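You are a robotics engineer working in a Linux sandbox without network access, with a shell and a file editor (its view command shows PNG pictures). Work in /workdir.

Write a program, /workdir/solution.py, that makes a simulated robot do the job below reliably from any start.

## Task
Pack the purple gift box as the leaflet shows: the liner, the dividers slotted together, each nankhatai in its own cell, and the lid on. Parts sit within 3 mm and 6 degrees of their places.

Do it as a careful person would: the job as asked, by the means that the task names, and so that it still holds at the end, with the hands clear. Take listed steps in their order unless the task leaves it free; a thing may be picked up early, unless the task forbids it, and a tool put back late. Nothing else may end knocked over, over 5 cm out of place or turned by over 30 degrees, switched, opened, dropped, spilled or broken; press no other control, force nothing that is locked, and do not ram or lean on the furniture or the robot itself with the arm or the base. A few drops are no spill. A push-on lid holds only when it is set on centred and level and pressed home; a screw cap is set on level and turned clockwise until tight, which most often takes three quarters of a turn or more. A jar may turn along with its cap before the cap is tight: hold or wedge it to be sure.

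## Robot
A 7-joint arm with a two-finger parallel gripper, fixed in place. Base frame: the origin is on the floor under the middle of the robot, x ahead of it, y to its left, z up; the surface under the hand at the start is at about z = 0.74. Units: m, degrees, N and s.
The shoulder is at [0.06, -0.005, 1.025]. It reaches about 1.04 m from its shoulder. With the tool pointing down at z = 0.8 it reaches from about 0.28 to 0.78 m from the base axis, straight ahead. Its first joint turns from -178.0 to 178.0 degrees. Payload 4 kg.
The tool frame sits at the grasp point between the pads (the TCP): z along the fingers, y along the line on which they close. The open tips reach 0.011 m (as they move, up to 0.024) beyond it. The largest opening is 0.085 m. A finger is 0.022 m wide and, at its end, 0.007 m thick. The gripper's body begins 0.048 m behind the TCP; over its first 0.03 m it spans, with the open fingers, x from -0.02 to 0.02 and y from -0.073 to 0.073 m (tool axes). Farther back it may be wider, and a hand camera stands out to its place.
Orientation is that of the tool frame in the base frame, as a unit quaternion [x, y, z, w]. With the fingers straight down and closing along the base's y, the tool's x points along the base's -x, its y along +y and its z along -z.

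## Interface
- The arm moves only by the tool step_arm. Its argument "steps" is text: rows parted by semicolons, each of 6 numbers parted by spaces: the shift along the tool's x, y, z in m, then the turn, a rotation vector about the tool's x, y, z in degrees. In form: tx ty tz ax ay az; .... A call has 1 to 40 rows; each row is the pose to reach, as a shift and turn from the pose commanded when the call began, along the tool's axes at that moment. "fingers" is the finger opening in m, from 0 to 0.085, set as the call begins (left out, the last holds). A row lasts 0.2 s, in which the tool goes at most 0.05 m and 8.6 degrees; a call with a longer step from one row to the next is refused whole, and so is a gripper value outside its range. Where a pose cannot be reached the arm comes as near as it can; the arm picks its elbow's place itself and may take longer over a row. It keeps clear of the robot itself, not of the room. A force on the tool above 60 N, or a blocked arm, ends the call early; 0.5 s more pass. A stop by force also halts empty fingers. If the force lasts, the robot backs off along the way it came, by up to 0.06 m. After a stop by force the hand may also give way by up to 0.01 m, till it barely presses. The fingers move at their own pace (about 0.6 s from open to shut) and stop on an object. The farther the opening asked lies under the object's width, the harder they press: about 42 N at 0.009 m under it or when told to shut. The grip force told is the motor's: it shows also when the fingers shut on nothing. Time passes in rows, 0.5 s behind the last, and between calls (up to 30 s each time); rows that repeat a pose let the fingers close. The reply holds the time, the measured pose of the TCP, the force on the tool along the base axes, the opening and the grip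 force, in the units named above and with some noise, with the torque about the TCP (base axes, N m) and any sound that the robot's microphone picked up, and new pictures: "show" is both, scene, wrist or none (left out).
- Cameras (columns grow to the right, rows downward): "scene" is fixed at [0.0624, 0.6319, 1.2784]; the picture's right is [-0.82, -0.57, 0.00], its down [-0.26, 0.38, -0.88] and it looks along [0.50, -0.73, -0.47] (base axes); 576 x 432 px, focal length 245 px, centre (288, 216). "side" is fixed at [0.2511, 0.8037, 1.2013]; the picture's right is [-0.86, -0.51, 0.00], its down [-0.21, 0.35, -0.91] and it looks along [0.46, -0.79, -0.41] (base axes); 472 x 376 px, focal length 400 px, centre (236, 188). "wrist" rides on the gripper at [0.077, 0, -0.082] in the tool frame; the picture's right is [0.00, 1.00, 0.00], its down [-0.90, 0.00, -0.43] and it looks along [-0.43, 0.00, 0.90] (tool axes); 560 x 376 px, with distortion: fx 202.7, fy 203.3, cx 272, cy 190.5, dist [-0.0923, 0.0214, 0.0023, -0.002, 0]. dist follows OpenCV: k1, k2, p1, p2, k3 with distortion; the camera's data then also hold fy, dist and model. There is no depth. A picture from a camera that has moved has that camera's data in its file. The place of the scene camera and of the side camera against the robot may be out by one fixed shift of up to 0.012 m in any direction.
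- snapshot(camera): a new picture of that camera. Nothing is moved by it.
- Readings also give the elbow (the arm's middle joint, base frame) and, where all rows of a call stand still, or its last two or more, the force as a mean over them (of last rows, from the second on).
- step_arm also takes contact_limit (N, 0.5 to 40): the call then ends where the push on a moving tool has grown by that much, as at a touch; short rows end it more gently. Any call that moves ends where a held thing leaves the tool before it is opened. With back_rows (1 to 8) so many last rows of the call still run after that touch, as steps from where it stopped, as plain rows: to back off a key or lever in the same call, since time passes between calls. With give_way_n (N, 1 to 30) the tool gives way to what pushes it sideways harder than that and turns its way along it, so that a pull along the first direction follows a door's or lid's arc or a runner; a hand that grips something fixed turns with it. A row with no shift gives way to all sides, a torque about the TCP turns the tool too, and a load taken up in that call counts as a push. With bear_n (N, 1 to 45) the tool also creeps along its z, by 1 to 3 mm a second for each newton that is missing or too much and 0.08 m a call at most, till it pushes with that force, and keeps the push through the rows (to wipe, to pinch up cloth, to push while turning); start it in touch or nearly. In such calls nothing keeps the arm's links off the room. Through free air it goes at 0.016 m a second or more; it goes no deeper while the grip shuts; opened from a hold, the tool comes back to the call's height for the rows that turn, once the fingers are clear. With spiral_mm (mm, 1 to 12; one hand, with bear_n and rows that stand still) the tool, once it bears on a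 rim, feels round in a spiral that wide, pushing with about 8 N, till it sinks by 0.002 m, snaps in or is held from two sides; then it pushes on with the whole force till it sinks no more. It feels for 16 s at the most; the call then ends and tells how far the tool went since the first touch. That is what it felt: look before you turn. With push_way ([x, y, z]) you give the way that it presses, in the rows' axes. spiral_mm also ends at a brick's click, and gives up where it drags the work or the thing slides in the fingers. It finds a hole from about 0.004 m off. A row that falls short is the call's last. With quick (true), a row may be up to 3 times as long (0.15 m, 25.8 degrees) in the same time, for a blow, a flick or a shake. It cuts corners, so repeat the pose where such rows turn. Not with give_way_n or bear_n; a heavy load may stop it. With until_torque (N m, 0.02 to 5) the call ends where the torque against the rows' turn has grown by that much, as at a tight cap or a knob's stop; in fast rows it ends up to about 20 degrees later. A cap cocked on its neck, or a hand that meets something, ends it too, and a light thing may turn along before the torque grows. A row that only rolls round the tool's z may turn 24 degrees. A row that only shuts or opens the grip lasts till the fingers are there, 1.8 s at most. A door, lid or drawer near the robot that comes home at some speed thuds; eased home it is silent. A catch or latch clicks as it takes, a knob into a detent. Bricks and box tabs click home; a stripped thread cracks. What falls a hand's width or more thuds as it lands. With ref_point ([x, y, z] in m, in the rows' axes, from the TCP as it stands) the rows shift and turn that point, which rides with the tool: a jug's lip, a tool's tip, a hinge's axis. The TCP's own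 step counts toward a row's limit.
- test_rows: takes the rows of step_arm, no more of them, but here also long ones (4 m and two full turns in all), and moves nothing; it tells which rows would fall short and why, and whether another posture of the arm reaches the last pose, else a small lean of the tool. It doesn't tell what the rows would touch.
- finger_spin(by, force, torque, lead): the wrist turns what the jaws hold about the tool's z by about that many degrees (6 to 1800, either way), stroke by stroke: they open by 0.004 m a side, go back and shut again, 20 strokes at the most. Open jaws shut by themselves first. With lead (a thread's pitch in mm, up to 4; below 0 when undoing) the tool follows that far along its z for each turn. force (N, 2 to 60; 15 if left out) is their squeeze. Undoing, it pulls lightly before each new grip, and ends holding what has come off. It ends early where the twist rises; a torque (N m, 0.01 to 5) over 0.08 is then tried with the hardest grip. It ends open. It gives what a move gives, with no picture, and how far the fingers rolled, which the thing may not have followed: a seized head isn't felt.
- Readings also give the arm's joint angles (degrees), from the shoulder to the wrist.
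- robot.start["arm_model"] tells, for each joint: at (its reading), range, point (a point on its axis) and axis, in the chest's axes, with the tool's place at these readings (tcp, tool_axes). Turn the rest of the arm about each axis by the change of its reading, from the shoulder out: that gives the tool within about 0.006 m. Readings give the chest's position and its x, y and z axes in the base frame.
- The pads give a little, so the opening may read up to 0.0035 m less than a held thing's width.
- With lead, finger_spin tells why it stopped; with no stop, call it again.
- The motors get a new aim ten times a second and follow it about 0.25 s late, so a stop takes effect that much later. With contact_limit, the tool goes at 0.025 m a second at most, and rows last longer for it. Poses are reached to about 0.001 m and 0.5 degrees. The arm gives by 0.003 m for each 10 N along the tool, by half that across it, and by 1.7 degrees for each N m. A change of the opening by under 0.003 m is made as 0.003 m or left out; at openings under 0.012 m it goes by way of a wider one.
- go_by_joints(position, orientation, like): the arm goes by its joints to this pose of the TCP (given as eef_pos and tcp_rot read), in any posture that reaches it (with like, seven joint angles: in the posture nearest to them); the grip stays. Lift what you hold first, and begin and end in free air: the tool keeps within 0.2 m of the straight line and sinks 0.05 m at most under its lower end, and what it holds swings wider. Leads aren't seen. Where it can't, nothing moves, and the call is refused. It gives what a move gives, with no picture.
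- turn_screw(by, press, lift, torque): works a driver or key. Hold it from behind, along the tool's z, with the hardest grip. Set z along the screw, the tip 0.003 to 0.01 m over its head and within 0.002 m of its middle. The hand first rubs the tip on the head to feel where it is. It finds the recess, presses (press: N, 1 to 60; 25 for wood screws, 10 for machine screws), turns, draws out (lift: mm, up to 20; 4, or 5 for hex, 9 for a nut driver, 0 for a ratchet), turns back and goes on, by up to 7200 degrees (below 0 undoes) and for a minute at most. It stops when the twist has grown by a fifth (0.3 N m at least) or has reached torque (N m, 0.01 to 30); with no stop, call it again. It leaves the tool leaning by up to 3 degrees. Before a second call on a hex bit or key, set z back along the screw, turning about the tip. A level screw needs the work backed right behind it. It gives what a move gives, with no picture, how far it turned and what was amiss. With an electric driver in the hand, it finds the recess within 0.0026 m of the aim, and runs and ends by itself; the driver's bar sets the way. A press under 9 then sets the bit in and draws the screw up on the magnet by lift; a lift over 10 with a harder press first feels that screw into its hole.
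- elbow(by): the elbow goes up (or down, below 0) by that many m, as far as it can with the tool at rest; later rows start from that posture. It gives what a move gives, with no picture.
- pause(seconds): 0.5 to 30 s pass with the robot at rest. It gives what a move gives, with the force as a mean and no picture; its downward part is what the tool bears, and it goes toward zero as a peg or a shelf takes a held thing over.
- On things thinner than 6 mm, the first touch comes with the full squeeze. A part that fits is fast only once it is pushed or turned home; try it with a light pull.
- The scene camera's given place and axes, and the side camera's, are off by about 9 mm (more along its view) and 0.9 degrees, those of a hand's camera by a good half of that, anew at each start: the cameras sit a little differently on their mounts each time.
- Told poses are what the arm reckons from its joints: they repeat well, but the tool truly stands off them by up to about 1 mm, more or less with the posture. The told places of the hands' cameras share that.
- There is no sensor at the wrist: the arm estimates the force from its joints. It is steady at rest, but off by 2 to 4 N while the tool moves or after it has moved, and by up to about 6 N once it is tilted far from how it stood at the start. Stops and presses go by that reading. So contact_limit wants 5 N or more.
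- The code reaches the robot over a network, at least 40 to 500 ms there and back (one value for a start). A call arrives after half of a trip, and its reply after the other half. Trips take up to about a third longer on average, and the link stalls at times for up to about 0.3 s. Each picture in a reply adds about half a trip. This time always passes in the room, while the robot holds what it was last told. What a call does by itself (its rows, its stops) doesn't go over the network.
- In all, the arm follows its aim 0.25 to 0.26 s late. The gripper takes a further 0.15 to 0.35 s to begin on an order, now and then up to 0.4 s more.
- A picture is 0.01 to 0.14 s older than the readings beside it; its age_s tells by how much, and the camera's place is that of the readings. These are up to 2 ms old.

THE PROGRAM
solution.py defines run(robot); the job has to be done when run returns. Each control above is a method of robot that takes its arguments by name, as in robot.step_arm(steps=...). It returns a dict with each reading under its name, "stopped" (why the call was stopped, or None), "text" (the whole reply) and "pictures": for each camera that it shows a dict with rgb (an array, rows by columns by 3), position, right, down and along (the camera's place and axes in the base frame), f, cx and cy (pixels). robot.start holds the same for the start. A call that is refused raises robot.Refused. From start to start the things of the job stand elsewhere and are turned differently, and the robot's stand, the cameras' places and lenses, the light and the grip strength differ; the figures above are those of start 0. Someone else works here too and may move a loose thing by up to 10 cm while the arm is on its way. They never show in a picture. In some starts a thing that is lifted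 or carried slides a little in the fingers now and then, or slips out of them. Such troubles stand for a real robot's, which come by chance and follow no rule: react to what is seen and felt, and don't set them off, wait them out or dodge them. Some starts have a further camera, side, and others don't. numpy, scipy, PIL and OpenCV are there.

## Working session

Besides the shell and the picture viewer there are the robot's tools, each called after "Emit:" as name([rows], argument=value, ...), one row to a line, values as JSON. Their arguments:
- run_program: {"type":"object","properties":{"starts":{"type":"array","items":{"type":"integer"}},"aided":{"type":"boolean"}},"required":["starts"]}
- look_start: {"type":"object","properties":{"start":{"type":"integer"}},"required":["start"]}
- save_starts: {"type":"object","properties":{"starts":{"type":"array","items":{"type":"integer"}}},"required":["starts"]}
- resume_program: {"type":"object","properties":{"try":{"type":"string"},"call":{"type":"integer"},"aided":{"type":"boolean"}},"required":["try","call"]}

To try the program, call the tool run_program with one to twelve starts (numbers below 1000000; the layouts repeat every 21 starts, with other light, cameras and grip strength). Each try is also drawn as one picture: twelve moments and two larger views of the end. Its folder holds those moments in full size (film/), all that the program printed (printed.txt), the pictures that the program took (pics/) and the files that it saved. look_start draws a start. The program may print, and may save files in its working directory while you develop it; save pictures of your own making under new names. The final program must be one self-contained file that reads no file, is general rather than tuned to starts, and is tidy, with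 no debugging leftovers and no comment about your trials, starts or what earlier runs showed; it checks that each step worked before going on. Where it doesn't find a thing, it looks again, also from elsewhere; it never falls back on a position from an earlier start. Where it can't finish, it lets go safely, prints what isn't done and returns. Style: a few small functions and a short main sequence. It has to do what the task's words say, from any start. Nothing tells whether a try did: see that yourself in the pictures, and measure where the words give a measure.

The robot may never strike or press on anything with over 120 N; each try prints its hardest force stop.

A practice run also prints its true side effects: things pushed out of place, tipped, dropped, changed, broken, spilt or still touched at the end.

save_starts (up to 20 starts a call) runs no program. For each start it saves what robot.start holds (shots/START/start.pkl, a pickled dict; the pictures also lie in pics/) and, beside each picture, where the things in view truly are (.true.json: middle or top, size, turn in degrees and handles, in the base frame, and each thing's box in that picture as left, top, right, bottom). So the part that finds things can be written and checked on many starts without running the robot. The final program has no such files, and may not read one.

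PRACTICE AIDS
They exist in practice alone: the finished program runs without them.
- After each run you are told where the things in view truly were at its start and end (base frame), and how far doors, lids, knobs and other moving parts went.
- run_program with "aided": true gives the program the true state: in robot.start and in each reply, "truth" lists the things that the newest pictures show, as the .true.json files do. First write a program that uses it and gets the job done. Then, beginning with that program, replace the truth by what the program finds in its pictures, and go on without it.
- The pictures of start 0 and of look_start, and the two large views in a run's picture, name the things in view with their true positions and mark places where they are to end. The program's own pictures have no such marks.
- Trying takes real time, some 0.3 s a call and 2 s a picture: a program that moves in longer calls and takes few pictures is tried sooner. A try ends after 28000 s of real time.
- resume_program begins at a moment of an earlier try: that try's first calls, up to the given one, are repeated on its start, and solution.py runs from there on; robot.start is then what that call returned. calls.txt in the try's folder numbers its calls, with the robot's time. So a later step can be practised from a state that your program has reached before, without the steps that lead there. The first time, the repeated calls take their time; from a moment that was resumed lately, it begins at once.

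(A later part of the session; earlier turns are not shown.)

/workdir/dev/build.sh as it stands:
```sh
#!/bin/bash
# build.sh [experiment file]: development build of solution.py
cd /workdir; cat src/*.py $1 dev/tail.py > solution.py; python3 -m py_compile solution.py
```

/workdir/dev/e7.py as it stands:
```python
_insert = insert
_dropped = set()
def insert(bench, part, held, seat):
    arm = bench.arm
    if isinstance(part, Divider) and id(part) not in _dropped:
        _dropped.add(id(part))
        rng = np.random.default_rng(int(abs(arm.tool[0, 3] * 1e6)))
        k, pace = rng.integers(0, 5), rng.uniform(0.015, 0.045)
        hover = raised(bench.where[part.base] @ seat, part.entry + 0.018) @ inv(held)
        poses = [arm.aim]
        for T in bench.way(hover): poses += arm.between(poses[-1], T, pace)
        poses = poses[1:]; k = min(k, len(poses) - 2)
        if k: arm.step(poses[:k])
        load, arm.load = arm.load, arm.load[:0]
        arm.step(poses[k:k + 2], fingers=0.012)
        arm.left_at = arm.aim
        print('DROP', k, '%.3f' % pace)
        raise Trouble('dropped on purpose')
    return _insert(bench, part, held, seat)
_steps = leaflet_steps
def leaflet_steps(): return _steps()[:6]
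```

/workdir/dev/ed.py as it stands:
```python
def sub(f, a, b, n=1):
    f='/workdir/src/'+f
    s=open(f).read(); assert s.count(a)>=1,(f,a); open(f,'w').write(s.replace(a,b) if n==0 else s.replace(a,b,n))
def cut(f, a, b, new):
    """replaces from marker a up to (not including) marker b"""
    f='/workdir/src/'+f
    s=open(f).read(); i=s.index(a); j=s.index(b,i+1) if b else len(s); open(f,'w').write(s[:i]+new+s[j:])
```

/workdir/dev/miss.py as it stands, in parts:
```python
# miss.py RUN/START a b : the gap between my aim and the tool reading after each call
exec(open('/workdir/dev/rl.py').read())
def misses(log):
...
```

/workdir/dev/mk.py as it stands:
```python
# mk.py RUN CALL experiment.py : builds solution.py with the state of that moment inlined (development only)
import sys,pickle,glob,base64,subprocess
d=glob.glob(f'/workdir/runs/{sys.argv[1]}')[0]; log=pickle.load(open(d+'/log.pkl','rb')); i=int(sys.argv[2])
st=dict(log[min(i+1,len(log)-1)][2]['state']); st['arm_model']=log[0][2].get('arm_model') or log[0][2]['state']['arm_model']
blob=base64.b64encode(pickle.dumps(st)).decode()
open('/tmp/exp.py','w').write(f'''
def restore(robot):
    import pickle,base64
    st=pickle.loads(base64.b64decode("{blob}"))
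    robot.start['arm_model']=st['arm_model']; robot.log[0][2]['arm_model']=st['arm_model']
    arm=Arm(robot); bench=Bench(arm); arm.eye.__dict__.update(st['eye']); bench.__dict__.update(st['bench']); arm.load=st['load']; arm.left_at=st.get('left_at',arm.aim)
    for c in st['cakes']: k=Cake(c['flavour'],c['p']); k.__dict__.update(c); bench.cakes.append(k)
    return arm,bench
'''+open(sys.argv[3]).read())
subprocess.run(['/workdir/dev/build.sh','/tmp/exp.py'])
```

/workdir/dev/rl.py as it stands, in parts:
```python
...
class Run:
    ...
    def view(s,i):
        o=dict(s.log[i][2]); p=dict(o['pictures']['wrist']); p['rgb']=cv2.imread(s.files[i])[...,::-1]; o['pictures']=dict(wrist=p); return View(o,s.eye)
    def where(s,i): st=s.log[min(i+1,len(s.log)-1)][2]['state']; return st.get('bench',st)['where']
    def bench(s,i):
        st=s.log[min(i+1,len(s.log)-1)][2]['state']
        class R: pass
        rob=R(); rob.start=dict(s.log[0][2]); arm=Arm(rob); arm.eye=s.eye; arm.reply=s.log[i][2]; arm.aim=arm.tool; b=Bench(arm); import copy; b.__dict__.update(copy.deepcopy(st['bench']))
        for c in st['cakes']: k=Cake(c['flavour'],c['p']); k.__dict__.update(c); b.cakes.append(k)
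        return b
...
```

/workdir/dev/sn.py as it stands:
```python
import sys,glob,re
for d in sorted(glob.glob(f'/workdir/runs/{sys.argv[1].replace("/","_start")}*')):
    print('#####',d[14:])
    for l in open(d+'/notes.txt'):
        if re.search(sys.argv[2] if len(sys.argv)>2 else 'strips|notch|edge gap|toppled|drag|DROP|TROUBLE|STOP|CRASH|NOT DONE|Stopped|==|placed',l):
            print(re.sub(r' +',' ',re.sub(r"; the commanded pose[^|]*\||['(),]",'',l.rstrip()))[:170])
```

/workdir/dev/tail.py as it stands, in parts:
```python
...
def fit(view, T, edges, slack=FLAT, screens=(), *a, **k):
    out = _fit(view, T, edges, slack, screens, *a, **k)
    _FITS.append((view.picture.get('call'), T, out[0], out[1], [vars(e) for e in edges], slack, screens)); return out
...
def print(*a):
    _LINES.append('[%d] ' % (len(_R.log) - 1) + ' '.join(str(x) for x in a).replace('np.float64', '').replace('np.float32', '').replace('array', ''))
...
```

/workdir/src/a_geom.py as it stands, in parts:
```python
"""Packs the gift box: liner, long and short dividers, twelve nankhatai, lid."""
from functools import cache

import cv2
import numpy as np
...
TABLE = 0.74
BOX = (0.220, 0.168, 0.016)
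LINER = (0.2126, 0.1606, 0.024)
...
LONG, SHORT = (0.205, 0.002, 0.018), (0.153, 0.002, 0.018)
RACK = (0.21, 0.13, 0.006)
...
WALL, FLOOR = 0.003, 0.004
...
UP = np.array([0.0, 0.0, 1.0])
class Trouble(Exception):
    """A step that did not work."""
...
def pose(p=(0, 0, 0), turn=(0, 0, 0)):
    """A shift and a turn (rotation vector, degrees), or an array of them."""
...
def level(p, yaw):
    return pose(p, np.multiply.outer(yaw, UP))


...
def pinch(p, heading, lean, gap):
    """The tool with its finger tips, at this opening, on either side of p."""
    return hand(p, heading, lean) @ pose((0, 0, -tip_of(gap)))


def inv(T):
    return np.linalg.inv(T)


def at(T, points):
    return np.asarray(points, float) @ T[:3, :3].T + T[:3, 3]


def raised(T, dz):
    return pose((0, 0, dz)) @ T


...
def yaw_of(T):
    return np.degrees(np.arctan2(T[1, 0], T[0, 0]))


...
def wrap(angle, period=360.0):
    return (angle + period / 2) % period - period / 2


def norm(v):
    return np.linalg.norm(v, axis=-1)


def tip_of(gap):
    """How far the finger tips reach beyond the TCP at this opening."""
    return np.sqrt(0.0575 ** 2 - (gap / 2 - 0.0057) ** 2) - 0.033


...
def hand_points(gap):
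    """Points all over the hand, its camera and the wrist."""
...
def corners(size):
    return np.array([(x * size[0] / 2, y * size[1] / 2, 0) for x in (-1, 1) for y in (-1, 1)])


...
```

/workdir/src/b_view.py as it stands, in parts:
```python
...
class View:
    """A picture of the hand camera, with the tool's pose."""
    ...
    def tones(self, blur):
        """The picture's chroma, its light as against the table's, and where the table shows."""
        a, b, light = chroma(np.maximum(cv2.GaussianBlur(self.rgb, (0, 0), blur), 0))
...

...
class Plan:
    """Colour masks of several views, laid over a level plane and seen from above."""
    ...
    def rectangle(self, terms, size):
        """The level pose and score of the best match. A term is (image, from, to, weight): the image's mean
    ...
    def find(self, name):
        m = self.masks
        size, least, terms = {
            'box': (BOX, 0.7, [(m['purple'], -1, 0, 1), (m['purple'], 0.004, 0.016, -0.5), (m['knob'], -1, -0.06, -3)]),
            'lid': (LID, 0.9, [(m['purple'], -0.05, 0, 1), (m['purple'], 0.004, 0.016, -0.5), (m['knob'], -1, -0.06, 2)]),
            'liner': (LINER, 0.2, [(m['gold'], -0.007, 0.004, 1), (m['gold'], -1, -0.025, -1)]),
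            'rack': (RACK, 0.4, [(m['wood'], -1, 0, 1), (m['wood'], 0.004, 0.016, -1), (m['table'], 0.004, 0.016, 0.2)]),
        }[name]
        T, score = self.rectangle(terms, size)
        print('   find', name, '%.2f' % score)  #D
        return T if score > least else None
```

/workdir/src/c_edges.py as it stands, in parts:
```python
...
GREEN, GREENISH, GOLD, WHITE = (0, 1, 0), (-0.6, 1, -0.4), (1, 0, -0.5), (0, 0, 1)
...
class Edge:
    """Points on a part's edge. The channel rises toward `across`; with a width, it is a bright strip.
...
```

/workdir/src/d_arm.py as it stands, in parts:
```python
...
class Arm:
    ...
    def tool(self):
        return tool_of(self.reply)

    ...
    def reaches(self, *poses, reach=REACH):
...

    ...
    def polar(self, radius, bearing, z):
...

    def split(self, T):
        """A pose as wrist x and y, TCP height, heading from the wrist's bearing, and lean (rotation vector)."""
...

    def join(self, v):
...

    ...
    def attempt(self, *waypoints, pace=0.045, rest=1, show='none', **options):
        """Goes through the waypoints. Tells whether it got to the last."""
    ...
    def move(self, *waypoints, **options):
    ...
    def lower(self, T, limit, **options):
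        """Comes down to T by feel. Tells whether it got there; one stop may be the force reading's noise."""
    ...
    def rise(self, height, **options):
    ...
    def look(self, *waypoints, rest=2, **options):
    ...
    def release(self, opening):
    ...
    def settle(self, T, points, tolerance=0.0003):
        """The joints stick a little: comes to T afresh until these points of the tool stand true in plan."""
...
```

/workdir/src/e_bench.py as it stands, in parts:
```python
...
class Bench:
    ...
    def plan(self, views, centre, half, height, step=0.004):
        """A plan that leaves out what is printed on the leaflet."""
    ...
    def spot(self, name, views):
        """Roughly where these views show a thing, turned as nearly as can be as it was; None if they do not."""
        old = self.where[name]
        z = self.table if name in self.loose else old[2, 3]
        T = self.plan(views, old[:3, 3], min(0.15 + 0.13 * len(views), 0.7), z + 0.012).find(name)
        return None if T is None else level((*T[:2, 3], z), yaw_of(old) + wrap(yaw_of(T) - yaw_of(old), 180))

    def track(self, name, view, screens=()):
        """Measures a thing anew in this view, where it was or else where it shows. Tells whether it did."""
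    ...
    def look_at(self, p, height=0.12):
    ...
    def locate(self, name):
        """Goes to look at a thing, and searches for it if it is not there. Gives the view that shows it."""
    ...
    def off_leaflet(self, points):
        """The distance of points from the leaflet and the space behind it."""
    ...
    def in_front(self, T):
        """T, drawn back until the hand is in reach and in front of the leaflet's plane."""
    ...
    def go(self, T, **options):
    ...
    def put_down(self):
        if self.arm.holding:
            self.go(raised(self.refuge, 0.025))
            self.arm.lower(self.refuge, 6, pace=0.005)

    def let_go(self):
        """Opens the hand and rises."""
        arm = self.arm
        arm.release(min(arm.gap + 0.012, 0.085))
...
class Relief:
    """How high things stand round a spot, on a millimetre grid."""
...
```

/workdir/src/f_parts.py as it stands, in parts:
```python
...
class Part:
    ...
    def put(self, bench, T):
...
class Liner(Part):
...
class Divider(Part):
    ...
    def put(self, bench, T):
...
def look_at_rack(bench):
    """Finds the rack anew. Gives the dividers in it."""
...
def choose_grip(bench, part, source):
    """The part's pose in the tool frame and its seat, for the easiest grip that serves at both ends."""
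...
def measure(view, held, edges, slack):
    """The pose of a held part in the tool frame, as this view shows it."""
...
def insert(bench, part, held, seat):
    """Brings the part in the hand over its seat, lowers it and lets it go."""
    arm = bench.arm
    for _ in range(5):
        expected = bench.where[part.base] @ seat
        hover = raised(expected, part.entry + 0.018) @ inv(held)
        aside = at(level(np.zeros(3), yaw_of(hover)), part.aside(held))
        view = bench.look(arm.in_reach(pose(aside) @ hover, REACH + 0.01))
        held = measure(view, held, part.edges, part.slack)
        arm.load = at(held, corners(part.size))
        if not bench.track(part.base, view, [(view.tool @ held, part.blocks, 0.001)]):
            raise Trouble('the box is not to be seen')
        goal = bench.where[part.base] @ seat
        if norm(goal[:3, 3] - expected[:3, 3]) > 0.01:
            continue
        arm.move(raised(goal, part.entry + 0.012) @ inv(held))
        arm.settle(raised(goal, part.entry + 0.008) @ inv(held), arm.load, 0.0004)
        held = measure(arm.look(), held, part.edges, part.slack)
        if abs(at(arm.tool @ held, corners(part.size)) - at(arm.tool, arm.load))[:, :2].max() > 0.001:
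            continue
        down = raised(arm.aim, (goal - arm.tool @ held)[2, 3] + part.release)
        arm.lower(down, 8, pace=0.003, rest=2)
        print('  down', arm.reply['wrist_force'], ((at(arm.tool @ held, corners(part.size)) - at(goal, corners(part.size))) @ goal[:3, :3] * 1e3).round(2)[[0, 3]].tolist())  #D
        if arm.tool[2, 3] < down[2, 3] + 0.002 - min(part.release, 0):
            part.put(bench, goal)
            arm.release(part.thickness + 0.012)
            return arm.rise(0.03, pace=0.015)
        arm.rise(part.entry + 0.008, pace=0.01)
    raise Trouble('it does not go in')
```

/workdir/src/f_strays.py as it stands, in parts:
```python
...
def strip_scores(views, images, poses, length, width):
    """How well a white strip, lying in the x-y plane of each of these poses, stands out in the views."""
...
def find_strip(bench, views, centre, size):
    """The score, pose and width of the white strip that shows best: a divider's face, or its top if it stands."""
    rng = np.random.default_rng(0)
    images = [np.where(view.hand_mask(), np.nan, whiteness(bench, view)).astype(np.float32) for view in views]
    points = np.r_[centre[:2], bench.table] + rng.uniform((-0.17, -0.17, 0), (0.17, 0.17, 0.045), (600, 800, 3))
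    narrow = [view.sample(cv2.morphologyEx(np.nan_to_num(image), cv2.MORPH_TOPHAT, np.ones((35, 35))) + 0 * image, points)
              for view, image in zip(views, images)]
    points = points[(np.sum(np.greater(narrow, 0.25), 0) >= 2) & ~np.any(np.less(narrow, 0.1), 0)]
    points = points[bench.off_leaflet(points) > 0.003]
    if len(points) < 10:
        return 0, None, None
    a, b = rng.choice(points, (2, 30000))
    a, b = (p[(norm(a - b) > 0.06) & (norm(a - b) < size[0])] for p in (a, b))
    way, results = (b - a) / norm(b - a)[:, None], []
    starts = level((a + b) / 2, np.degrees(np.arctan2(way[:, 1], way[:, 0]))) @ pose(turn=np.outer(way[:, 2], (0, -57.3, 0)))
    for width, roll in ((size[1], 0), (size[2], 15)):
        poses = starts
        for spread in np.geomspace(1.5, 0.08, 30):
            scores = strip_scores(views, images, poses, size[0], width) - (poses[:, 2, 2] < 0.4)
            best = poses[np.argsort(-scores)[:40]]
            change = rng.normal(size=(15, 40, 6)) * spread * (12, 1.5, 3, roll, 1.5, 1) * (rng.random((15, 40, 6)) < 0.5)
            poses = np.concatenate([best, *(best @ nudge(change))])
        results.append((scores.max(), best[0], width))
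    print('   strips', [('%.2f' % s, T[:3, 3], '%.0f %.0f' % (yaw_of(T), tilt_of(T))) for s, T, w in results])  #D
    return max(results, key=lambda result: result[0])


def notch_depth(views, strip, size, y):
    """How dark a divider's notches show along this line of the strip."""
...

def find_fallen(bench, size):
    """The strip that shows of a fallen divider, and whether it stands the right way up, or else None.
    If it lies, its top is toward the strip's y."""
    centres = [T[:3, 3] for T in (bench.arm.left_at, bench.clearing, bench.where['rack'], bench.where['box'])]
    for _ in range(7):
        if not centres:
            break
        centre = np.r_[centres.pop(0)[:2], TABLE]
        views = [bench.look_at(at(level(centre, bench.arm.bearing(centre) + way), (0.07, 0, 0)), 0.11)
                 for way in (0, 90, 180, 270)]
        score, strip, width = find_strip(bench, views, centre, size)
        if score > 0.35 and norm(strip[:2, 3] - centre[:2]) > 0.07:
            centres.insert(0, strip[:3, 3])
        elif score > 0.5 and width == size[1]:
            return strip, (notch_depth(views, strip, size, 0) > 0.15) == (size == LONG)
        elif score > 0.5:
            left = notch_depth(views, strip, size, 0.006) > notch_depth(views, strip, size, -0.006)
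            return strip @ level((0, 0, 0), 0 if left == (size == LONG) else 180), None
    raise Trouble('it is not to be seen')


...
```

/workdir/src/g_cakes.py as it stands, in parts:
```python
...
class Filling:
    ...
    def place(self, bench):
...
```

View /workdir/v/a.png

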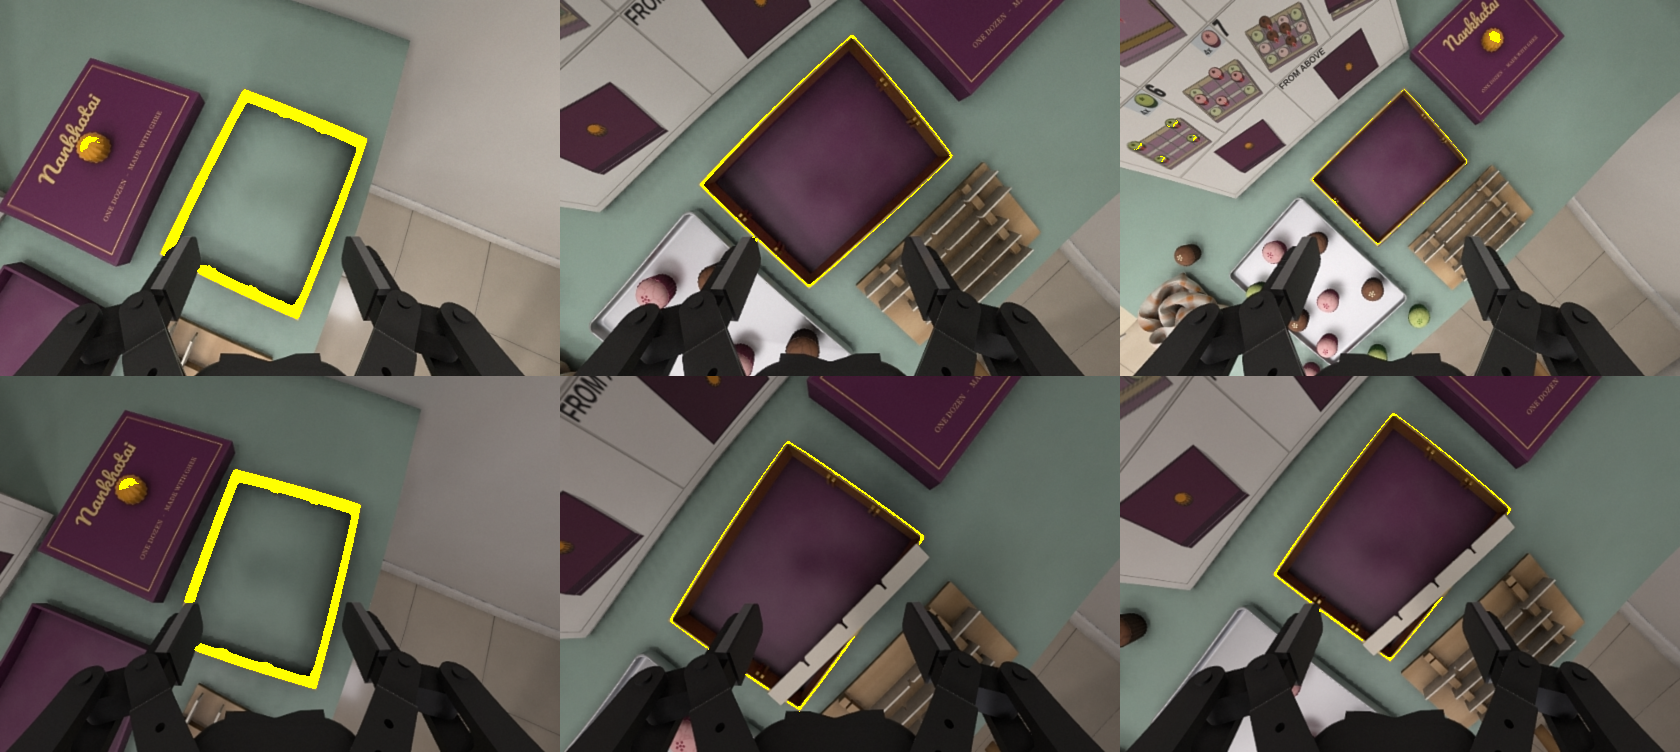

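```bash
cd /workdir && cat > /tmp/t.py <<'EOF'
exec(open('/workdir/dev/rl.py').read())
_c=View.colours
def colours(s):
    m=_c(s); a,b,l,_=s.tones(0.8); m['brass']=(b<-0.2)&(a>-0.02); m['b2']=m['gold']|((a>0.35)&(b<-0.15)); return m
View.colours=colours
def test(r,calls,T,tag):
    b=r.bench(max(calls[-1],11)); vs=[r.view(c) for c in calls]; out=[]
    for key in ('gold','brass','b2'):
      for h in (0.012,0.022):
        p=b.plan(vs,T[:3,3],0.28 if len(calls)==1 else 0.5,b.table+h); g=p.masks[key]
        F,s=p.rectangle([(g,-0.007,0.004,1),(g,-1,-0.025,-1)],LINER); out.append('%.2f %3.0f %2.0f'%(s,norm((F-T)[:2,3])*1e3,abs(wrap(yaw_of(F)-yaw_of(T),180))))
    print(tag,calls,' | '.join(out))
r=Run('024_start119'); T=r.where(34)['liner']
for calls in ([35],[36],[37,38,39]): test(r,calls,T,'aslant')
for name in ('021_start95','021_start98','021_start100'):
    r=Run(name); lines=open(r.d+'/notes.txt').read().split('\n')
    test(r,[2,3,4],r.where(11)['liner'],'survey')
    calls=[int(l[1:l.index(']')]) for l in lines if 'landed' in l or 'placed' in l]
    for c in calls[1::5]+calls[-1:]: test(r,[c],r.where(c)['liner'],name)
EOF
OMP_NUM_THREADS=1 python3 /tmp/t.py
```

```text
aslant [35] 0.12  16  2 | 0.12   9  2 | 0.59   0  1 | 0.84   4  1 | 0.58   4  1 | 0.71   4  1
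aslant [36] 0.05   8  2 | 0.07   0  1 | 0.59   0  1 | 0.76   0  1 | 0.30   4  1 | 0.31   0  1
aslant [37, 38, 39] 0.05  24 88 | 0.05  32 88 | 0.74   8  1 | 0.83   4  1 | 0.28   9  1 | 0.32   4  1
survey [2, 3, 4] 0.65   0  1 | 0.61   6  1 | 0.84   4  1 | 0.83   4  1 | 0.65   0  1 | 0.61   6  1
021_start95 [58] 0.10   9  3 | 0.12   4  3 | 0.76   0  0 | 0.79   0  0 | 0.61   0  0 | 0.51   0  0
021_start95 [130] 0.15   6  3 | 0.20   4  0 | 0.80   0  0 | 0.78   0  0 | 0.60   0  0 | 0.51   0  0
021_start95 [197] 0.23   4  0 | 0.29   4  0 | 0.78   0  0 | 0.76   0  0 | 0.53   0  0 | 0.50   0  0
021_start95 [262] 0.24   4  0 | 0.30   4  0 | 0.57   0  0 | 0.57   0  0 | 0.50   0  0 | 0.48   0  0
021_start95 [262] 0.24   4  0 | 0.30   4  0 | 0.57   0  0 | 0.57   0  0 | 0.50   0  0 | 0.48   0  0
survey [2, 3, 4] 0.67   4  1 | 0.63   9  1 | 0.89   4  1 | 0.87   6  1 | 0.67   4  1 | 0.63   9  1
021_start98 [48] 0.06  12  2 | 0.12   0  1 | 0.79   0  1 | 0.89   0  1 | 0.66   0  1 | 0.55   0  1
021_start98 [95] 0.07  13  2 | 0.12   0  1 | 0.79   0  1 | 0.89   0  1 | 0.63   0  1 | 0.53   0  1
021_start98 [162] 0.16   8  1 | 0.24   0  1 | 0.81   0  1 | 0.90   0  1 | 0.52   0  1 | 0.49   0  2
021_start98 [230] 0.20   4  1 | 0.30   0  1 | 0.79   0  1 | 0.89   0  1 | 0.49   0  1 | 0.52   0  1
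021_start98 [291] 0.20   4  1 | 0.30   0  1 | 0.58   0  1 | 0.68   0  2 | 0.41   0  1 | 0.44   0  1
021_start98 [291] 0.20   4  1 | 0.30   0  1 | 0.58   0  1 | 0.68   0  2 | 0.41   0  1 | 0.44   0  1
survey [2, 3, 4] 0.49   0  0 | 0.47   4  0 | 0.83   0  0 | 0.76   0  0 | 0.49   0  0 | 0.47   4  0
021_start100 [60] 0.11  11  2 | 0.16   0  1 | 0.72   0  1 | 0.84   0  1 | 0.59   0  1 | 0.54   0  1
021_start100 [131] 0.15   9  2 | 0.21   0  1 | 0.73   0  1 | 0.84   0  1 | 0.55   0  1 | 0.51   0  1
021_start100 [197] 0.24   6  1 | 0.31   0  1 | 0.71   0  1 | 0.84   0  1 | 0.49   0  1 | 0.52   0  1
021_start100 [263] 0.23   6  1 | 0.31   0  1 | 0.54   0  1 | 0.63   0  1 | 0.47   0  1 | 0.49   0  1
021_start100 [263] 0.23   6  1 | 0.31   0  1 | 0.54   0  1 | 0.63   0  1 | 0.47   0  1 | 0.49   0  1
```

```bash
cd /workdir && python3 - <<'EOF'
exec(open('dev/ed.py').read())
sub('b_view.py', "            knob=", "            brass=(b < -0.2) & (a > -0.02),\n            knob=")
sub('b_view.py', "'liner': (LINER, 0.2, [(m['gold'], -0.007, 0.004, 1), (m['gold'], -1, -0.025, -1)]),", "'liner': (LINER, 0.45, [(m['brass'], -0.007, 0.004, 1), (m['brass'], -1, -0.025, -1)]),")
sub('e_bench.py', "min(0.15 + 0.13 * len(views), 0.7), z + 0.012).find(name)", "min(0.15 + 0.13 * len(views), 0.7), z + 0.014).find(name)")
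EOF
cat > /tmp/t.py <<'EOF'
exec(open('/workdir/dev/rl.py').read())
for d in sorted(glob.glob('/workdir/runs/02[014]*')):
    r=Run(d.split('/')[-1]); T=r.where(10)['liner']; vs=[r.view(c) for c in (2,3,4)]
    p=Plan(vs,(0.6,0.1),0.72,TABLE+0.012,0.004); g=p.masks['brass']
    F,s=p.rectangle([(g,-0.007,0.004,1),(g,-1,-0.025,-1)],LINER)
    q=abs(at(inv(T),p.points)); g=g*~((q[...,0]<0.125)&(q[...,1]<0.1))
    G,t=p.rectangle([(g,-0.007,0.004,1),(g,-1,-0.025,-1)],LINER)
    print(d[-3:],'%.2f %2.0f %.2f'%(s,norm((F-T)[:2,3])*1e3,t),end=' | ')
EOF
OMP_NUM_THREADS=1 python3 /tmp/t.py
```

```text
t84 0.82  4 0.28 | Traceback (most recent call last):
  File "/tmp/t.py", line 3, in <module>
    r=Run(d.split('/')[-1]); T=r.where(10)['liner']; vs=[r.view(c) for c in (2,3,4)]
                               ~~~~~~~~~~~^^^^^^^^^
KeyError: 'liner'
```

```bash
cd /workdir && sed -i "s/    r=Run(d.split('\/')\[-1\]); T=r.where(10)\['liner'\]; /    r=Run(d.split('\/')[-1])\n    if len(r.log)<12 or 'liner' not in r.where(10): continue\n    T=r.where(10)['liner']; /" /tmp/t.py && OMP_NUM_THREADS=1 python3 /tmp/t.py
```

```text
t84 0.82  4 0.28 | t86 0.87  4 0.31 | t87 0.84  5 0.29 | t88 0.72  2 0.32 | t89 0.82  1 0.25 | t90 0.79  1 0.26 | t91 0.79  3 0.25 | t92 0.85  0 0.29 | t93 0.88  1 0.50 | 100 0.81  4 0.25 | 101 0.78  3 0.32 | 102 0.83  5 0.32 | 103 0.74  4 0.32 | t94 0.79  3 0.31 | t95 0.87  3 0.30 | t96 0.86  3 0.32 | t97 0.83  3 0.32 | t98 0.90  2 0.34 | t99 0.83  3 0.27 | 105 0.83  4 0.25 | 107 0.83  0 0.34 | 109 0.73  2 0.30 | 114 0.90  3 0.51 | 119 0.88  2 0.34 | 123 0.84  5 0.32 | 
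```

```bash
cd /workdir && sed -i "s/'liner': (LINER, 0.45,/'liner': (LINER, 0.5,/" src/b_view.py && cat > /tmp/t.py <<'EOF'
exec(open('/workdir/dev/rl.py').read())
import time
r=Run('024_start119')
for c in (35,36):
    b=r.bench(34); t=time.time(); print(b.track('liner',r.view(c)), b.where['liner'][:3,3], time.time()-t)
    try: print(choose_grip(b,Liner(),b.where['liner']))
    except Trouble as e: print(e)
EOF
OMP_NUM_THREADS=1 python3 /tmp/t.py
```

```text
   find liner 0.65
   track liner 1.00 [0.779 0.958 5.671] 0.03 4.4
True [ 0.768 -0.004  0.75 ] 2.7271671295166016
   grip 30.8 [(np.float64(0.597), array([-44.,   4.,  -9.,   0.])), (np.float64(0.614), array([-46.,   0.,  -9.,   0.]))]
(array([[-0.988,  0.   ,  0.156, -0.002],
       [ 0.   ,  1.   ,  0.   , -0.079],
       [-0.156,  0.   , -0.988,  0.034],
       [ 0.   ,  0.   ,  0.   ,  1.   ]]), array([[1.   , 0.   , 0.   , 0.   ],
       [0.   , 1.   , 0.   , 0.   ],
       [0.   , 0.   , 1.   , 0.004],
       [0.   , 0.   , 0.   , 1.   ]]))
   find liner 0.63
   track liner 1.00 [0.892 1.549 5.445] 0.05 4.4
True [ 0.769 -0.003  0.75 ] 2.7689428329467773
   grip 30.8 [(np.float64(0.597), array([-44.,   4.,  -9.,   0.])), (np.float64(0.614), array([-46.,   0.,  -9.,   0.]))]
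(array([[-0.988,  0.   ,  0.156, -0.002],
       [ 0.   ,  1.   ,  0.   , -0.079],
       [-0.156,  0.   , -0.988,  0.034],
       [ 0.   ,  0.   ,  0.   ,  1.   ]]), array([[1.   , 0.   , 0.   , 0.   ],
       [0.   , 1.   , 0.   , 0.   ],
       [0.   , 0.   , 1.   , 0.004],
       [0.   , 0.   , 0.   , 1.   ]]))
```

```bash
cd /workdir && cat > dev/e9.py <<'EOF'
def tr(arm, name):
    return [(t['centre'], t['yaw'], t.get('tilt'), t.get('foot_top_z')) for t in arm.reply['truth'] if name in t['name']][:1]
def run(robot):
    arm, bench = restore(robot)
    part = Liner(); T = bench.where['box'] @ part.seat
    held = measure(arm.look(), inv(arm.tool) @ raised(T, part.entry + 0.008), part.edges, np.array([5, 5, 20, 1e-3, 1e-3, 10]))
    for off, yaw in (((0, 0.0015), 0), ((0, -0.0015), 0), ((0.0015, 0), 0), ((-0.0015, 0), 0), ((0, 0), 1), ((0.001, -0.001), -0.7), ((0, 0.0025), 0), ((0, -0.0025), 0), ((0.0022, 0), 0)):
        view = arm.look(raised(T, part.entry + 0.018) @ inv(held))
        held = measure(view, held, part.edges, part.slack); arm.load = at(held, corners(part.size))
        bench.track('box', view, [(view.tool @ held, part.blocks, 0.001)]); T = bench.where['box'] @ part.seat
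        goal = T @ level((*off, 0), yaw)
        arm.settle(raised(goal, part.entry + 0.006) @ inv(held), arm.load, 0.0004)
        down = raised(arm.aim, (goal - arm.tool @ held)[2, 3] + part.release)
        ok = arm.lower(down, 8, pace=0.003, rest=2); arm.look(); a = tr(arm, 'liner'), arm.reply['wrist_force']
        W = arm.aim
        arm.move(*[pose(at(level((0, 0, 0), a), (0.002, 0, 0))) @ W for a in range(0, 361, 45)], W)
        ok2 = arm.lower(down, 8, pace=0.003, rest=2); arm.look()
        print('OFF', off, yaw, ok, a, ok2, tr(arm, 'liner'), arm.reply['wrist_force'], tr(arm, 'box')[0][:2])
        arm.rise(0.02)
EOF
python3 dev/mk.py 024_start119 31 dev/e9.py
```

```text
(no output)
```

Emit:
resume_program(try="024_start119", call=31, aided=true)

```text
start 119: the program ran to its end; ended at 234 s after 95 calls; force stops 0; side effects: gift liner is still touched; picture: runs/026_start119/film.png
truly, at the start (base frame, m): gift box middle [0.767, -0.005, 0.748], turned -47.0 degrees; gold liner middle [0.854, -0.344, 0.752], turned -47.0 degrees; long divider middle [0.694, -0.12, 0.755], turned -46.0 degrees; long divider middle [0.675, -0.139, 0.755], turned -46.0 degrees; short divider middle [0.656, -0.157, 0.755], turned -46.0 degrees; short divider middle [0.638, -0.175, 0.755], turned -46.0 degrees; short divider middle [0.619, -0.193, 0.755], turned -46.0 degrees; pistachio nankhatai middle [0.396, 0.231, 0.754], turned 119.0 degrees; pistachio nankhatai middle [0.489, -0.057, 0.754], turned 75.0 degrees; pistachio nankhatai middle [0.398, 0.025, 0.754], turned -158.0 degrees; pistachio nankhatai middle [0.537, 0.252, 0.758], turned -31.0 degrees; rose nankhatai middle [0.426, 0.122, 0.758], turned 75.0 degrees; rose nankhatai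 middle [0.525, 0.115, 0.758], turned -45.0 degrees; rose nankhatai middle [0.352, 0.167, 0.754], turned -74.0 degrees; rose nankhatai middle [0.621, 0.211, 0.758], turned -45.0 degrees; cocoa nankhatai middle [0.549, 0.03, 0.758], turned -122.0 degrees
truly, at the end (base frame, m): gift box middle [0.762, -0.003, 0.748], turned -45.0 degrees; gold liner middle [0.763, -0.002, 0.778], turned -45.0 degrees; long divider middle [0.694, -0.12, 0.755], turned -46.0 degrees; long divider middle [0.675, -0.139, 0.755], turned -46.0 degrees; short divider middle [0.656, -0.157, 0.755], turned -46.0 degrees; short divider middle [0.638, -0.175, 0.755], turned -46.0 degrees; short divider middle [0.619, -0.193, 0.755], turned -46.0 degrees; pistachio nankhatai middle [0.396, 0.231, 0.754], turned 119.0 degrees; pistachio nankhatai middle [0.489, -0.057, 0.754], turned 75.0 degrees; pistachio nankhatai middle [0.398, 0.025, 0.754], turned -158.0 degrees; pistachio nankhatai middle [0.537, 0.252, 0.758], turned -31.0 degrees; rose nankhatai middle [0.426, 0.122, 0.758], turned 75.0 degrees; rose nankhatai middle [0.525, 0.115, 0.758], turned -45.0 degrees; rose nankhatai middle [0.352, 0.167, 0.754], turned -74.0 degrees; rose nankhatai middle [0.621, 0.211, 0.758], turned -45.0 degrees; cocoa nankhatai middle [0.549, 0.03, 0.758], turned -122.0 degrees
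```

```bash
cd /workdir && grep -v -e settle -e track runs/026*/notes.txt | tr -d "(),'" | cut -c1-230
```

```text
[1]    held 0.98 [-0.231 -0.06   0.126] [ 0.    -0.    -0.374]
[2]    held 0.90 [-0.119 -0.025 -0.198] [ 0.    -0.    -0.026]
[11] OFF 0 0.0015 0 True [[0.766 -0.006 0.762] -47.0 0 [0.749 0.774]] [0.8 -1.0 0.6] True [[0.766 -0.006 0.762] -47.0 0 [0.75 0.774]] [0.3 -0.9 -2.2] [0.766 -0.006 0.748] -47.0
[13]    held 0.91 [-0.025  0.004 -0.028] [ 0.    -0.    -0.006]
[22] OFF 0 -0.0015 0 True [[0.768 -0.005 0.765] -47.0 2 [0.749 0.78]] [0.7 -1.9 3.2] True [[0.767 -0.004 0.761] -47.0 0 [0.748 0.773]] [0.0 -0.7 2.4] [0.767 -0.005 0.748] -47.0
[24]    held 0.93 [ 0.14 -0.03  0.28] [ 0.    -0.     0.001]
[32] OFF 0.0015 0 0 True [[0.766 -0.003 0.761] -47.0 0 [0.748 0.773]] [0.9 -1.3 -0.6] True [[0.766 -0.003 0.761] -47.0 0 [0.748 0.773]] [0.1 -0.3 -0.6] [0.766 -0.004 0.748] -47.0
[34]    held 0.88 [-0.101  0.008 -0.225] [ 0.   -0.   -0.01]
[41] OFF -0.0015 0 0 True [[0.768 -0.004 0.765] -46.0 2 [0.749 0.781]] [-1.9 -1.1 4.1] True [[0.768 -0.004 0.764] -46.0 2 [0.748 0.78]] [-0.9 0.0 5.8] [0.767 -0.004 0.748] -47.0
[43]    held 0.49 [-1.636  0.14   0.087] [-0.     0.     0.152]
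[51] OFF 0 0 1 True [[0.764 -0.003 0.762] -45.0 2 [0.747 0.777]] [0.0 0.4 0.6] True [[0.764 -0.003 0.761] -45.0 2 [0.746 0.776]] [2.3 -0.4 -0.6] [0.765 -0.004 0.748] -45.0
[53]    held 0.53 [-0.057 -0.066 -0.253] [-0.     0.    -0.063]
[60] OFF 0.001 -0.001 -0.7 True [[0.764 -0.001 0.766] -46.0 1 [0.751 0.782]] [1.4 -2.3 4.0] True [[0.764 0.0 0.765] -46.0 2 [0.749 0.781]] [1.1 -1.8 4.4] [0.764 -0.002 0.748] -45.0
[62]    held 0.49 [3.165 0.024 0.267] [-0.    -0.     0.036]
[69] OFF 0 0.0025 0 True [[0.763 -0.004 0.761] -45.0 2 [0.746 0.777]] [0.2 -0.6 -0.3] True [[0.763 -0.005 0.762] -45.0 2 [0.746 0.777]] [1.1 -0.6 -1.9] [0.764 -0.005 0.748] -45.0
[71]    held 0.49 [-0.088  0.065 -0.225] [ 0.    -0.     0.021]
[71]    find box 0.65
[84] OFF 0 -0.0025 0 True [[0.767 -0.001 0.766] -45.0 3 [0.748 0.784]] [-0.7 -0.1 1.1] True [[0.767 -0.001 0.766] -45.0 3 [0.748 0.784]] [1.1 -2.2 2.1] [0.765 -0.003 0.748] -45.0
[86]    held 0.54 [ 0.435 -0.132  1.461] [-0.    -0.    -0.087]
[94] OFF 0.0022 0 0 True [[0.764 -0.002 0.761] -45.0 1 [0.746 0.776]] [0.2 -0.1 1.2] True [[0.764 -0.003 0.761] -45.0 1 [0.747 0.775]] [1.3 -1.7 2.8] [0.763 -0.003 0.748] -45.0
```

```bash
cd /workdir && python3 - <<'EOF'
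exec(open('dev/ed.py').read())
sub('f_strays.py', "scores = strip_scores(views, images, poses, size[0], width) - (poses[:, 2, 2] < 0.4)",
 "scores = (strip_scores(views, images, poses, size[0], width) - (poses[:, 2, 2] < 0.4)\n                      - 0.15 * np.minimum(abs(poses[:, 2, 1]), 0.25))")
cut('f_strays.py', "def find_fallen", None, '''class Stray:
    """A divider that is out of its place. Its pose is that of the strip that shows: its upper edge if it stands,
    else its face, with y toward its top."""

    def __init__(self, views, pose, width, size):
        self.pose, self.width, self.size, self.lies = pose, width, size, width > size[1]
        if self.lies:
            left = notch_depth(views, pose, size, 0.006) > notch_depth(views, pose, size, -0.006)
            self.pose = pose @ level((0, 0, 0), 0 if left == (size == LONG) else 180)
        self.upright = not self.lies and (notch_depth(views, pose, size, 0) > 0.2) == (size == LONG)
        self.p, self.heading = pose[:3, 3], yaw_of(pose)


def find_stray(bench, size):
    centres = [T[:3, 3] for T in (bench.arm.left_at, bench.clearing, bench.where['rack'], bench.where['box'])]
    for _ in range(7):
        if not centres:
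            break
        centre = np.r_[centres.pop(0)[:2], TABLE]
        views = [bench.look_at(at(level(centre, bench.arm.bearing(centre) + way), (0.07, 0, 0)), 0.11)
                 for way in (0, 90, 180, 270)]
        score, strip, width = find_strip(bench, views, centre, size)
        if score > 0.35 and norm(strip[:2, 3] - centre[:2]) > 0.07:
            centres.insert(0, strip[:3, 3])
        elif score > 0.5:
            return Stray(views, strip, width, size)
    raise Trouble('it is not to be seen')


# ---------------------------------------------------------------- standing a fallen divider up
EDGES_HOLD = 0.0155  # the opening that holds a lying divider gently by its long edges


def corner_pinch(p, heading, lean):
    """The leaning tool with the lowest corners of its finger tips on either side of p."""
    return pinch(p, heading, lean, 0.01) @ pose((0.011, 0, 0))


def has_room(bench, relief, T, opening):
    points = at(T, hand_points(opening))
    return relief.rise(points, 1) < 0 and bench.off_leaflet(points).min() > 0.008 and bench.arm.reaches(T, raised(T, 0.04))


def stray_grip(bench, relief, stray, misses):
    """A pinch for which a stray leaves room, and its opening; at its middle, unless that has been missed."""
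    places = sorted(np.linspace(-1, 1, 11) * (stray.size[0] / 2 - 0.01), key=abs)[misses:]
    plays = ((0.008, 0), (0.005, 0), (0.005, 0.003), (0.005, -0.003), (0.0025, 0))
    depths, leans = ((0,), (42, 35, 28)) if stray.lies else ((0.009, 0.006), (15, 28, 42))
    for x, (play, y), depth, lean, heading in product(places, plays, depths, leans, (0, 180)):
        grip = corner_pinch((x, y, -depth), heading, lean)
        if has_room(bench, relief, stray.pose @ grip, stray.width + 2 * play):
            print('   stray grip', x, play, y, depth, lean, heading)  #D
            return grip, stray.width + 2 * play
    return None


def over_clearing(bench, grip):
    """The tool pose that puts a divider, gripped like this, on the clearing."""
    poses = [bench.clearing @ level((0, 0, 0), turn) @ grip for turn in (0, 180)]
    return bench.in_front(min(poses, key=lambda T: 1e4 * norm((bench.in_front(T) - T)[:3, 3]) + abs(bench.arm.split(T)[3])))


def topple_in_hand(bench, grip):
    """Turns the hand on its side and opens it a little, so that a divider held by its edges falls flat on a pad."""
    arm, bearing = bench.arm, bench.arm.bearing(bench.clearing[:3, 3])
    T = pose(turn=(108, 0, 0)) @ grip
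    T = level(arm.polar(0.68, bearing, 0.95), bearing - np.degrees(np.arctan2(T[1, 2], T[0, 2]))) @ T
    high = bench.in_front(raised(bench.refuge, 0.18))
    bench.go(high)
    arm.move(bench.in_front(T), rest=3)
    arm.grip(0.024)
    arm.grip(0.0)
    print('   toppled', arm.gap)  #D
    arm.move(high)


def fetch(bench, stray, grip, opening):
    """Takes a stray to the clearing; one that lay and is held by its middle is stood up. Tells whether it caught it."""
    arm, size = bench.arm, stray.size
    view = bench.look(raised(stray.pose @ grip, 0.03), fingers=opening)
    spine = Edge(np.outer(np.linspace(-0.45, 0.45, 50), (size[0], 0, 0)), (1, 0, 0), (0, 1, 0), WHITE, stray.width)
    T = raised(fit(view, stray.pose, [spine], np.array([1e-3, 3, 1e-3, 1e-3, 1e-3, 1]))[0] @ grip, -0.004 * stray.lies)
    arm.move(raised(T, 0.016))
    arm.lower(T, 10)
    arm.grip(EDGES_HOLD * stray.lies)
    print('   edge gap', arm.gap, arm.reply['finger_force'], arm.reply['wrist_force'], (inv(stray.pose) @ T @ inv(grip))[:3, 3] * 1e3)  #D
    if caught := arm.gap > stray.width - 0.0012:
        arm.load = at(inv(grip), corners(size) - (size[2] + size[1] - stray.width) * UP)
        bench.refuge = over_clearing(bench, raised(grip, size[2] + size[1] - stray.width))
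        arm.rise(0.03, pace=0.01)
        if stray.lies and abs(at(grip, (-0.011, 0, tip_of(0.01)))[0]) < 0.001:
            topple_in_hand(bench, grip)
        bench.put_down()
    bench.let_go()
    return caught


def drag(bench, relief, heading, *path):
    """Draws the tips of the shut fingers along a path, if they have room at its start. Tells whether they had."""
    for lean, turn in product((0, 12, 24, 36), (0, 180)):
        poses = [corner_pinch(p, heading + turn, lean) for p in path]
        if has_room(bench, relief, raised(poses[0], 0.002), 0.0) and bench.arm.reaches(*poses):
            bench.go(raised(poses[0], 0.02), fingers=0.0)
            bench.arm.attempt(*poses, contact_limit=12)
            print('   drag', np.array(path) * 1e3, lean, bench.arm.reply['wrist_force'])  #D
            bench.arm.rise(0.03, pace=0.015)
            return True
    return False


def make_way(bench, relief, stray):
    """Draws the box or the rack a little away from a stray beside it, or else the stray away from what is next to it."""
    across = level(stray.p, stray.heading)[:3, 1]
    for name, size, floor in (('box', BOX, FLOOR), ('rack', RACK, RACK[2])):
        T = bench.where[name]
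        gap = np.max(abs(at(inv(T), stray.p))[:2] - np.array(size[:2]) / 2)
        if 0 < gap < 0.02:
            shift = (0.026 - gap) * across * np.sign(across @ (T[:3, 3] - stray.p))
            spots = sorted(product(np.arange(-0.04, 0.041, 0.004), repeat=2), key=norm)
            if any(drag(bench, relief, yaw_of(T), p, p - 0.002 * UP, p - 0.002 * UP + shift)
                   for p in (at(T, (x, y, floor)) for x, y in spots)):
                return pose(shift * (name == 'rack'))
    way = min((across, -across), key=lambda w: sum(relief.rise(stray.p[None] + d * w, 5) for d in (0.008, 0.016, 0.024)))
    sink = (0.009 * abs(stray.pose[2, 1]) + 0.0005) * UP
    if any(drag(bench, relief, stray.heading, p + 0.0005 * UP, p + 0.003 * way - sink, p + 0.014 * way - sink - 0.0008 * UP)
           for p in (stray.p + 0.006 * way, stray.p + 0.008 * way)):
        return pose()
    raise Trouble('the fingers cannot get at it')


def stand_up(bench, size):
    """Finds a divider that has fallen and sees to it that it stands free on the table. Gives its pose."""
    misses = 0
    for _ in range(10):
        stray = find_stray(bench, size)
        relief, foot = Relief(bench, stray.p), level((*stray.p[:2], bench.table), stray.heading)
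        free = not stray.lies and abs(stray.p[2] - bench.table - size[2]) < 0.003 and relief.rise(foot[None, :3, 3], 30) < 0.003
        bench.arm.left_at = stray.pose
        if free and stray.upright:
            return foot
        if not free and (grip := stray_grip(bench, relief, stray, misses)):
            misses = 0 if fetch(bench, stray, *grip) else misses + 1
        else:
            shift = make_way(bench, relief, stray)
            bench.locate('liner')
            seen = look_at_rack(bench)
            bench.racked = [min(seen, key=lambda new: norm((new[0] - shift @ T)[:3, 3]), default=(T, size))
                            for T, size in bench.racked]
    raise Trouble('it will not stand')
''')
sub('a_geom.py', "from functools import cache\n", "from functools import cache\nfrom itertools import product\n")
sub('e_bench.py', """            self.arm.lower(self.refuge, 6, pace=0.005)
""", """            self.arm.lower(self.refuge, 6, pace=0.005)
            if self.arm.gap < WALL - 0.0005:  # lets a divider's foot down on the table, and rights it again
                self.arm.release(0.012)
                self.arm.grip(0.0)
""")
sub('f_parts.py', """        if arm.tool[2, 3] < down[2, 3] + 0.002 - min(part.release, 0):
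            part.put(bench, goal)
            arm.release(part.thickness + 0.012)
            return arm.rise(0.03, pace=0.015)
        arm.rise(part.entry + 0.008, pace=0.01)
    raise Trouble('it does not go in')
""", """        if arm.tool[2, 3] > down[2, 3] + 0.002 - min(part.release, 0):
            break
        part.put(bench, goal)
        arm.release(part.thickness + 0.012)
        return arm.rise(0.03, pace=0.015)
    raise Trouble('it does not go in')
""")
EOF
dev/build.sh dev/e7.py; sed -i 's/strips|notch|edge gap/strips|notch|stray grip|edge gap/' dev/sn.py
```

```text
(no output)
```

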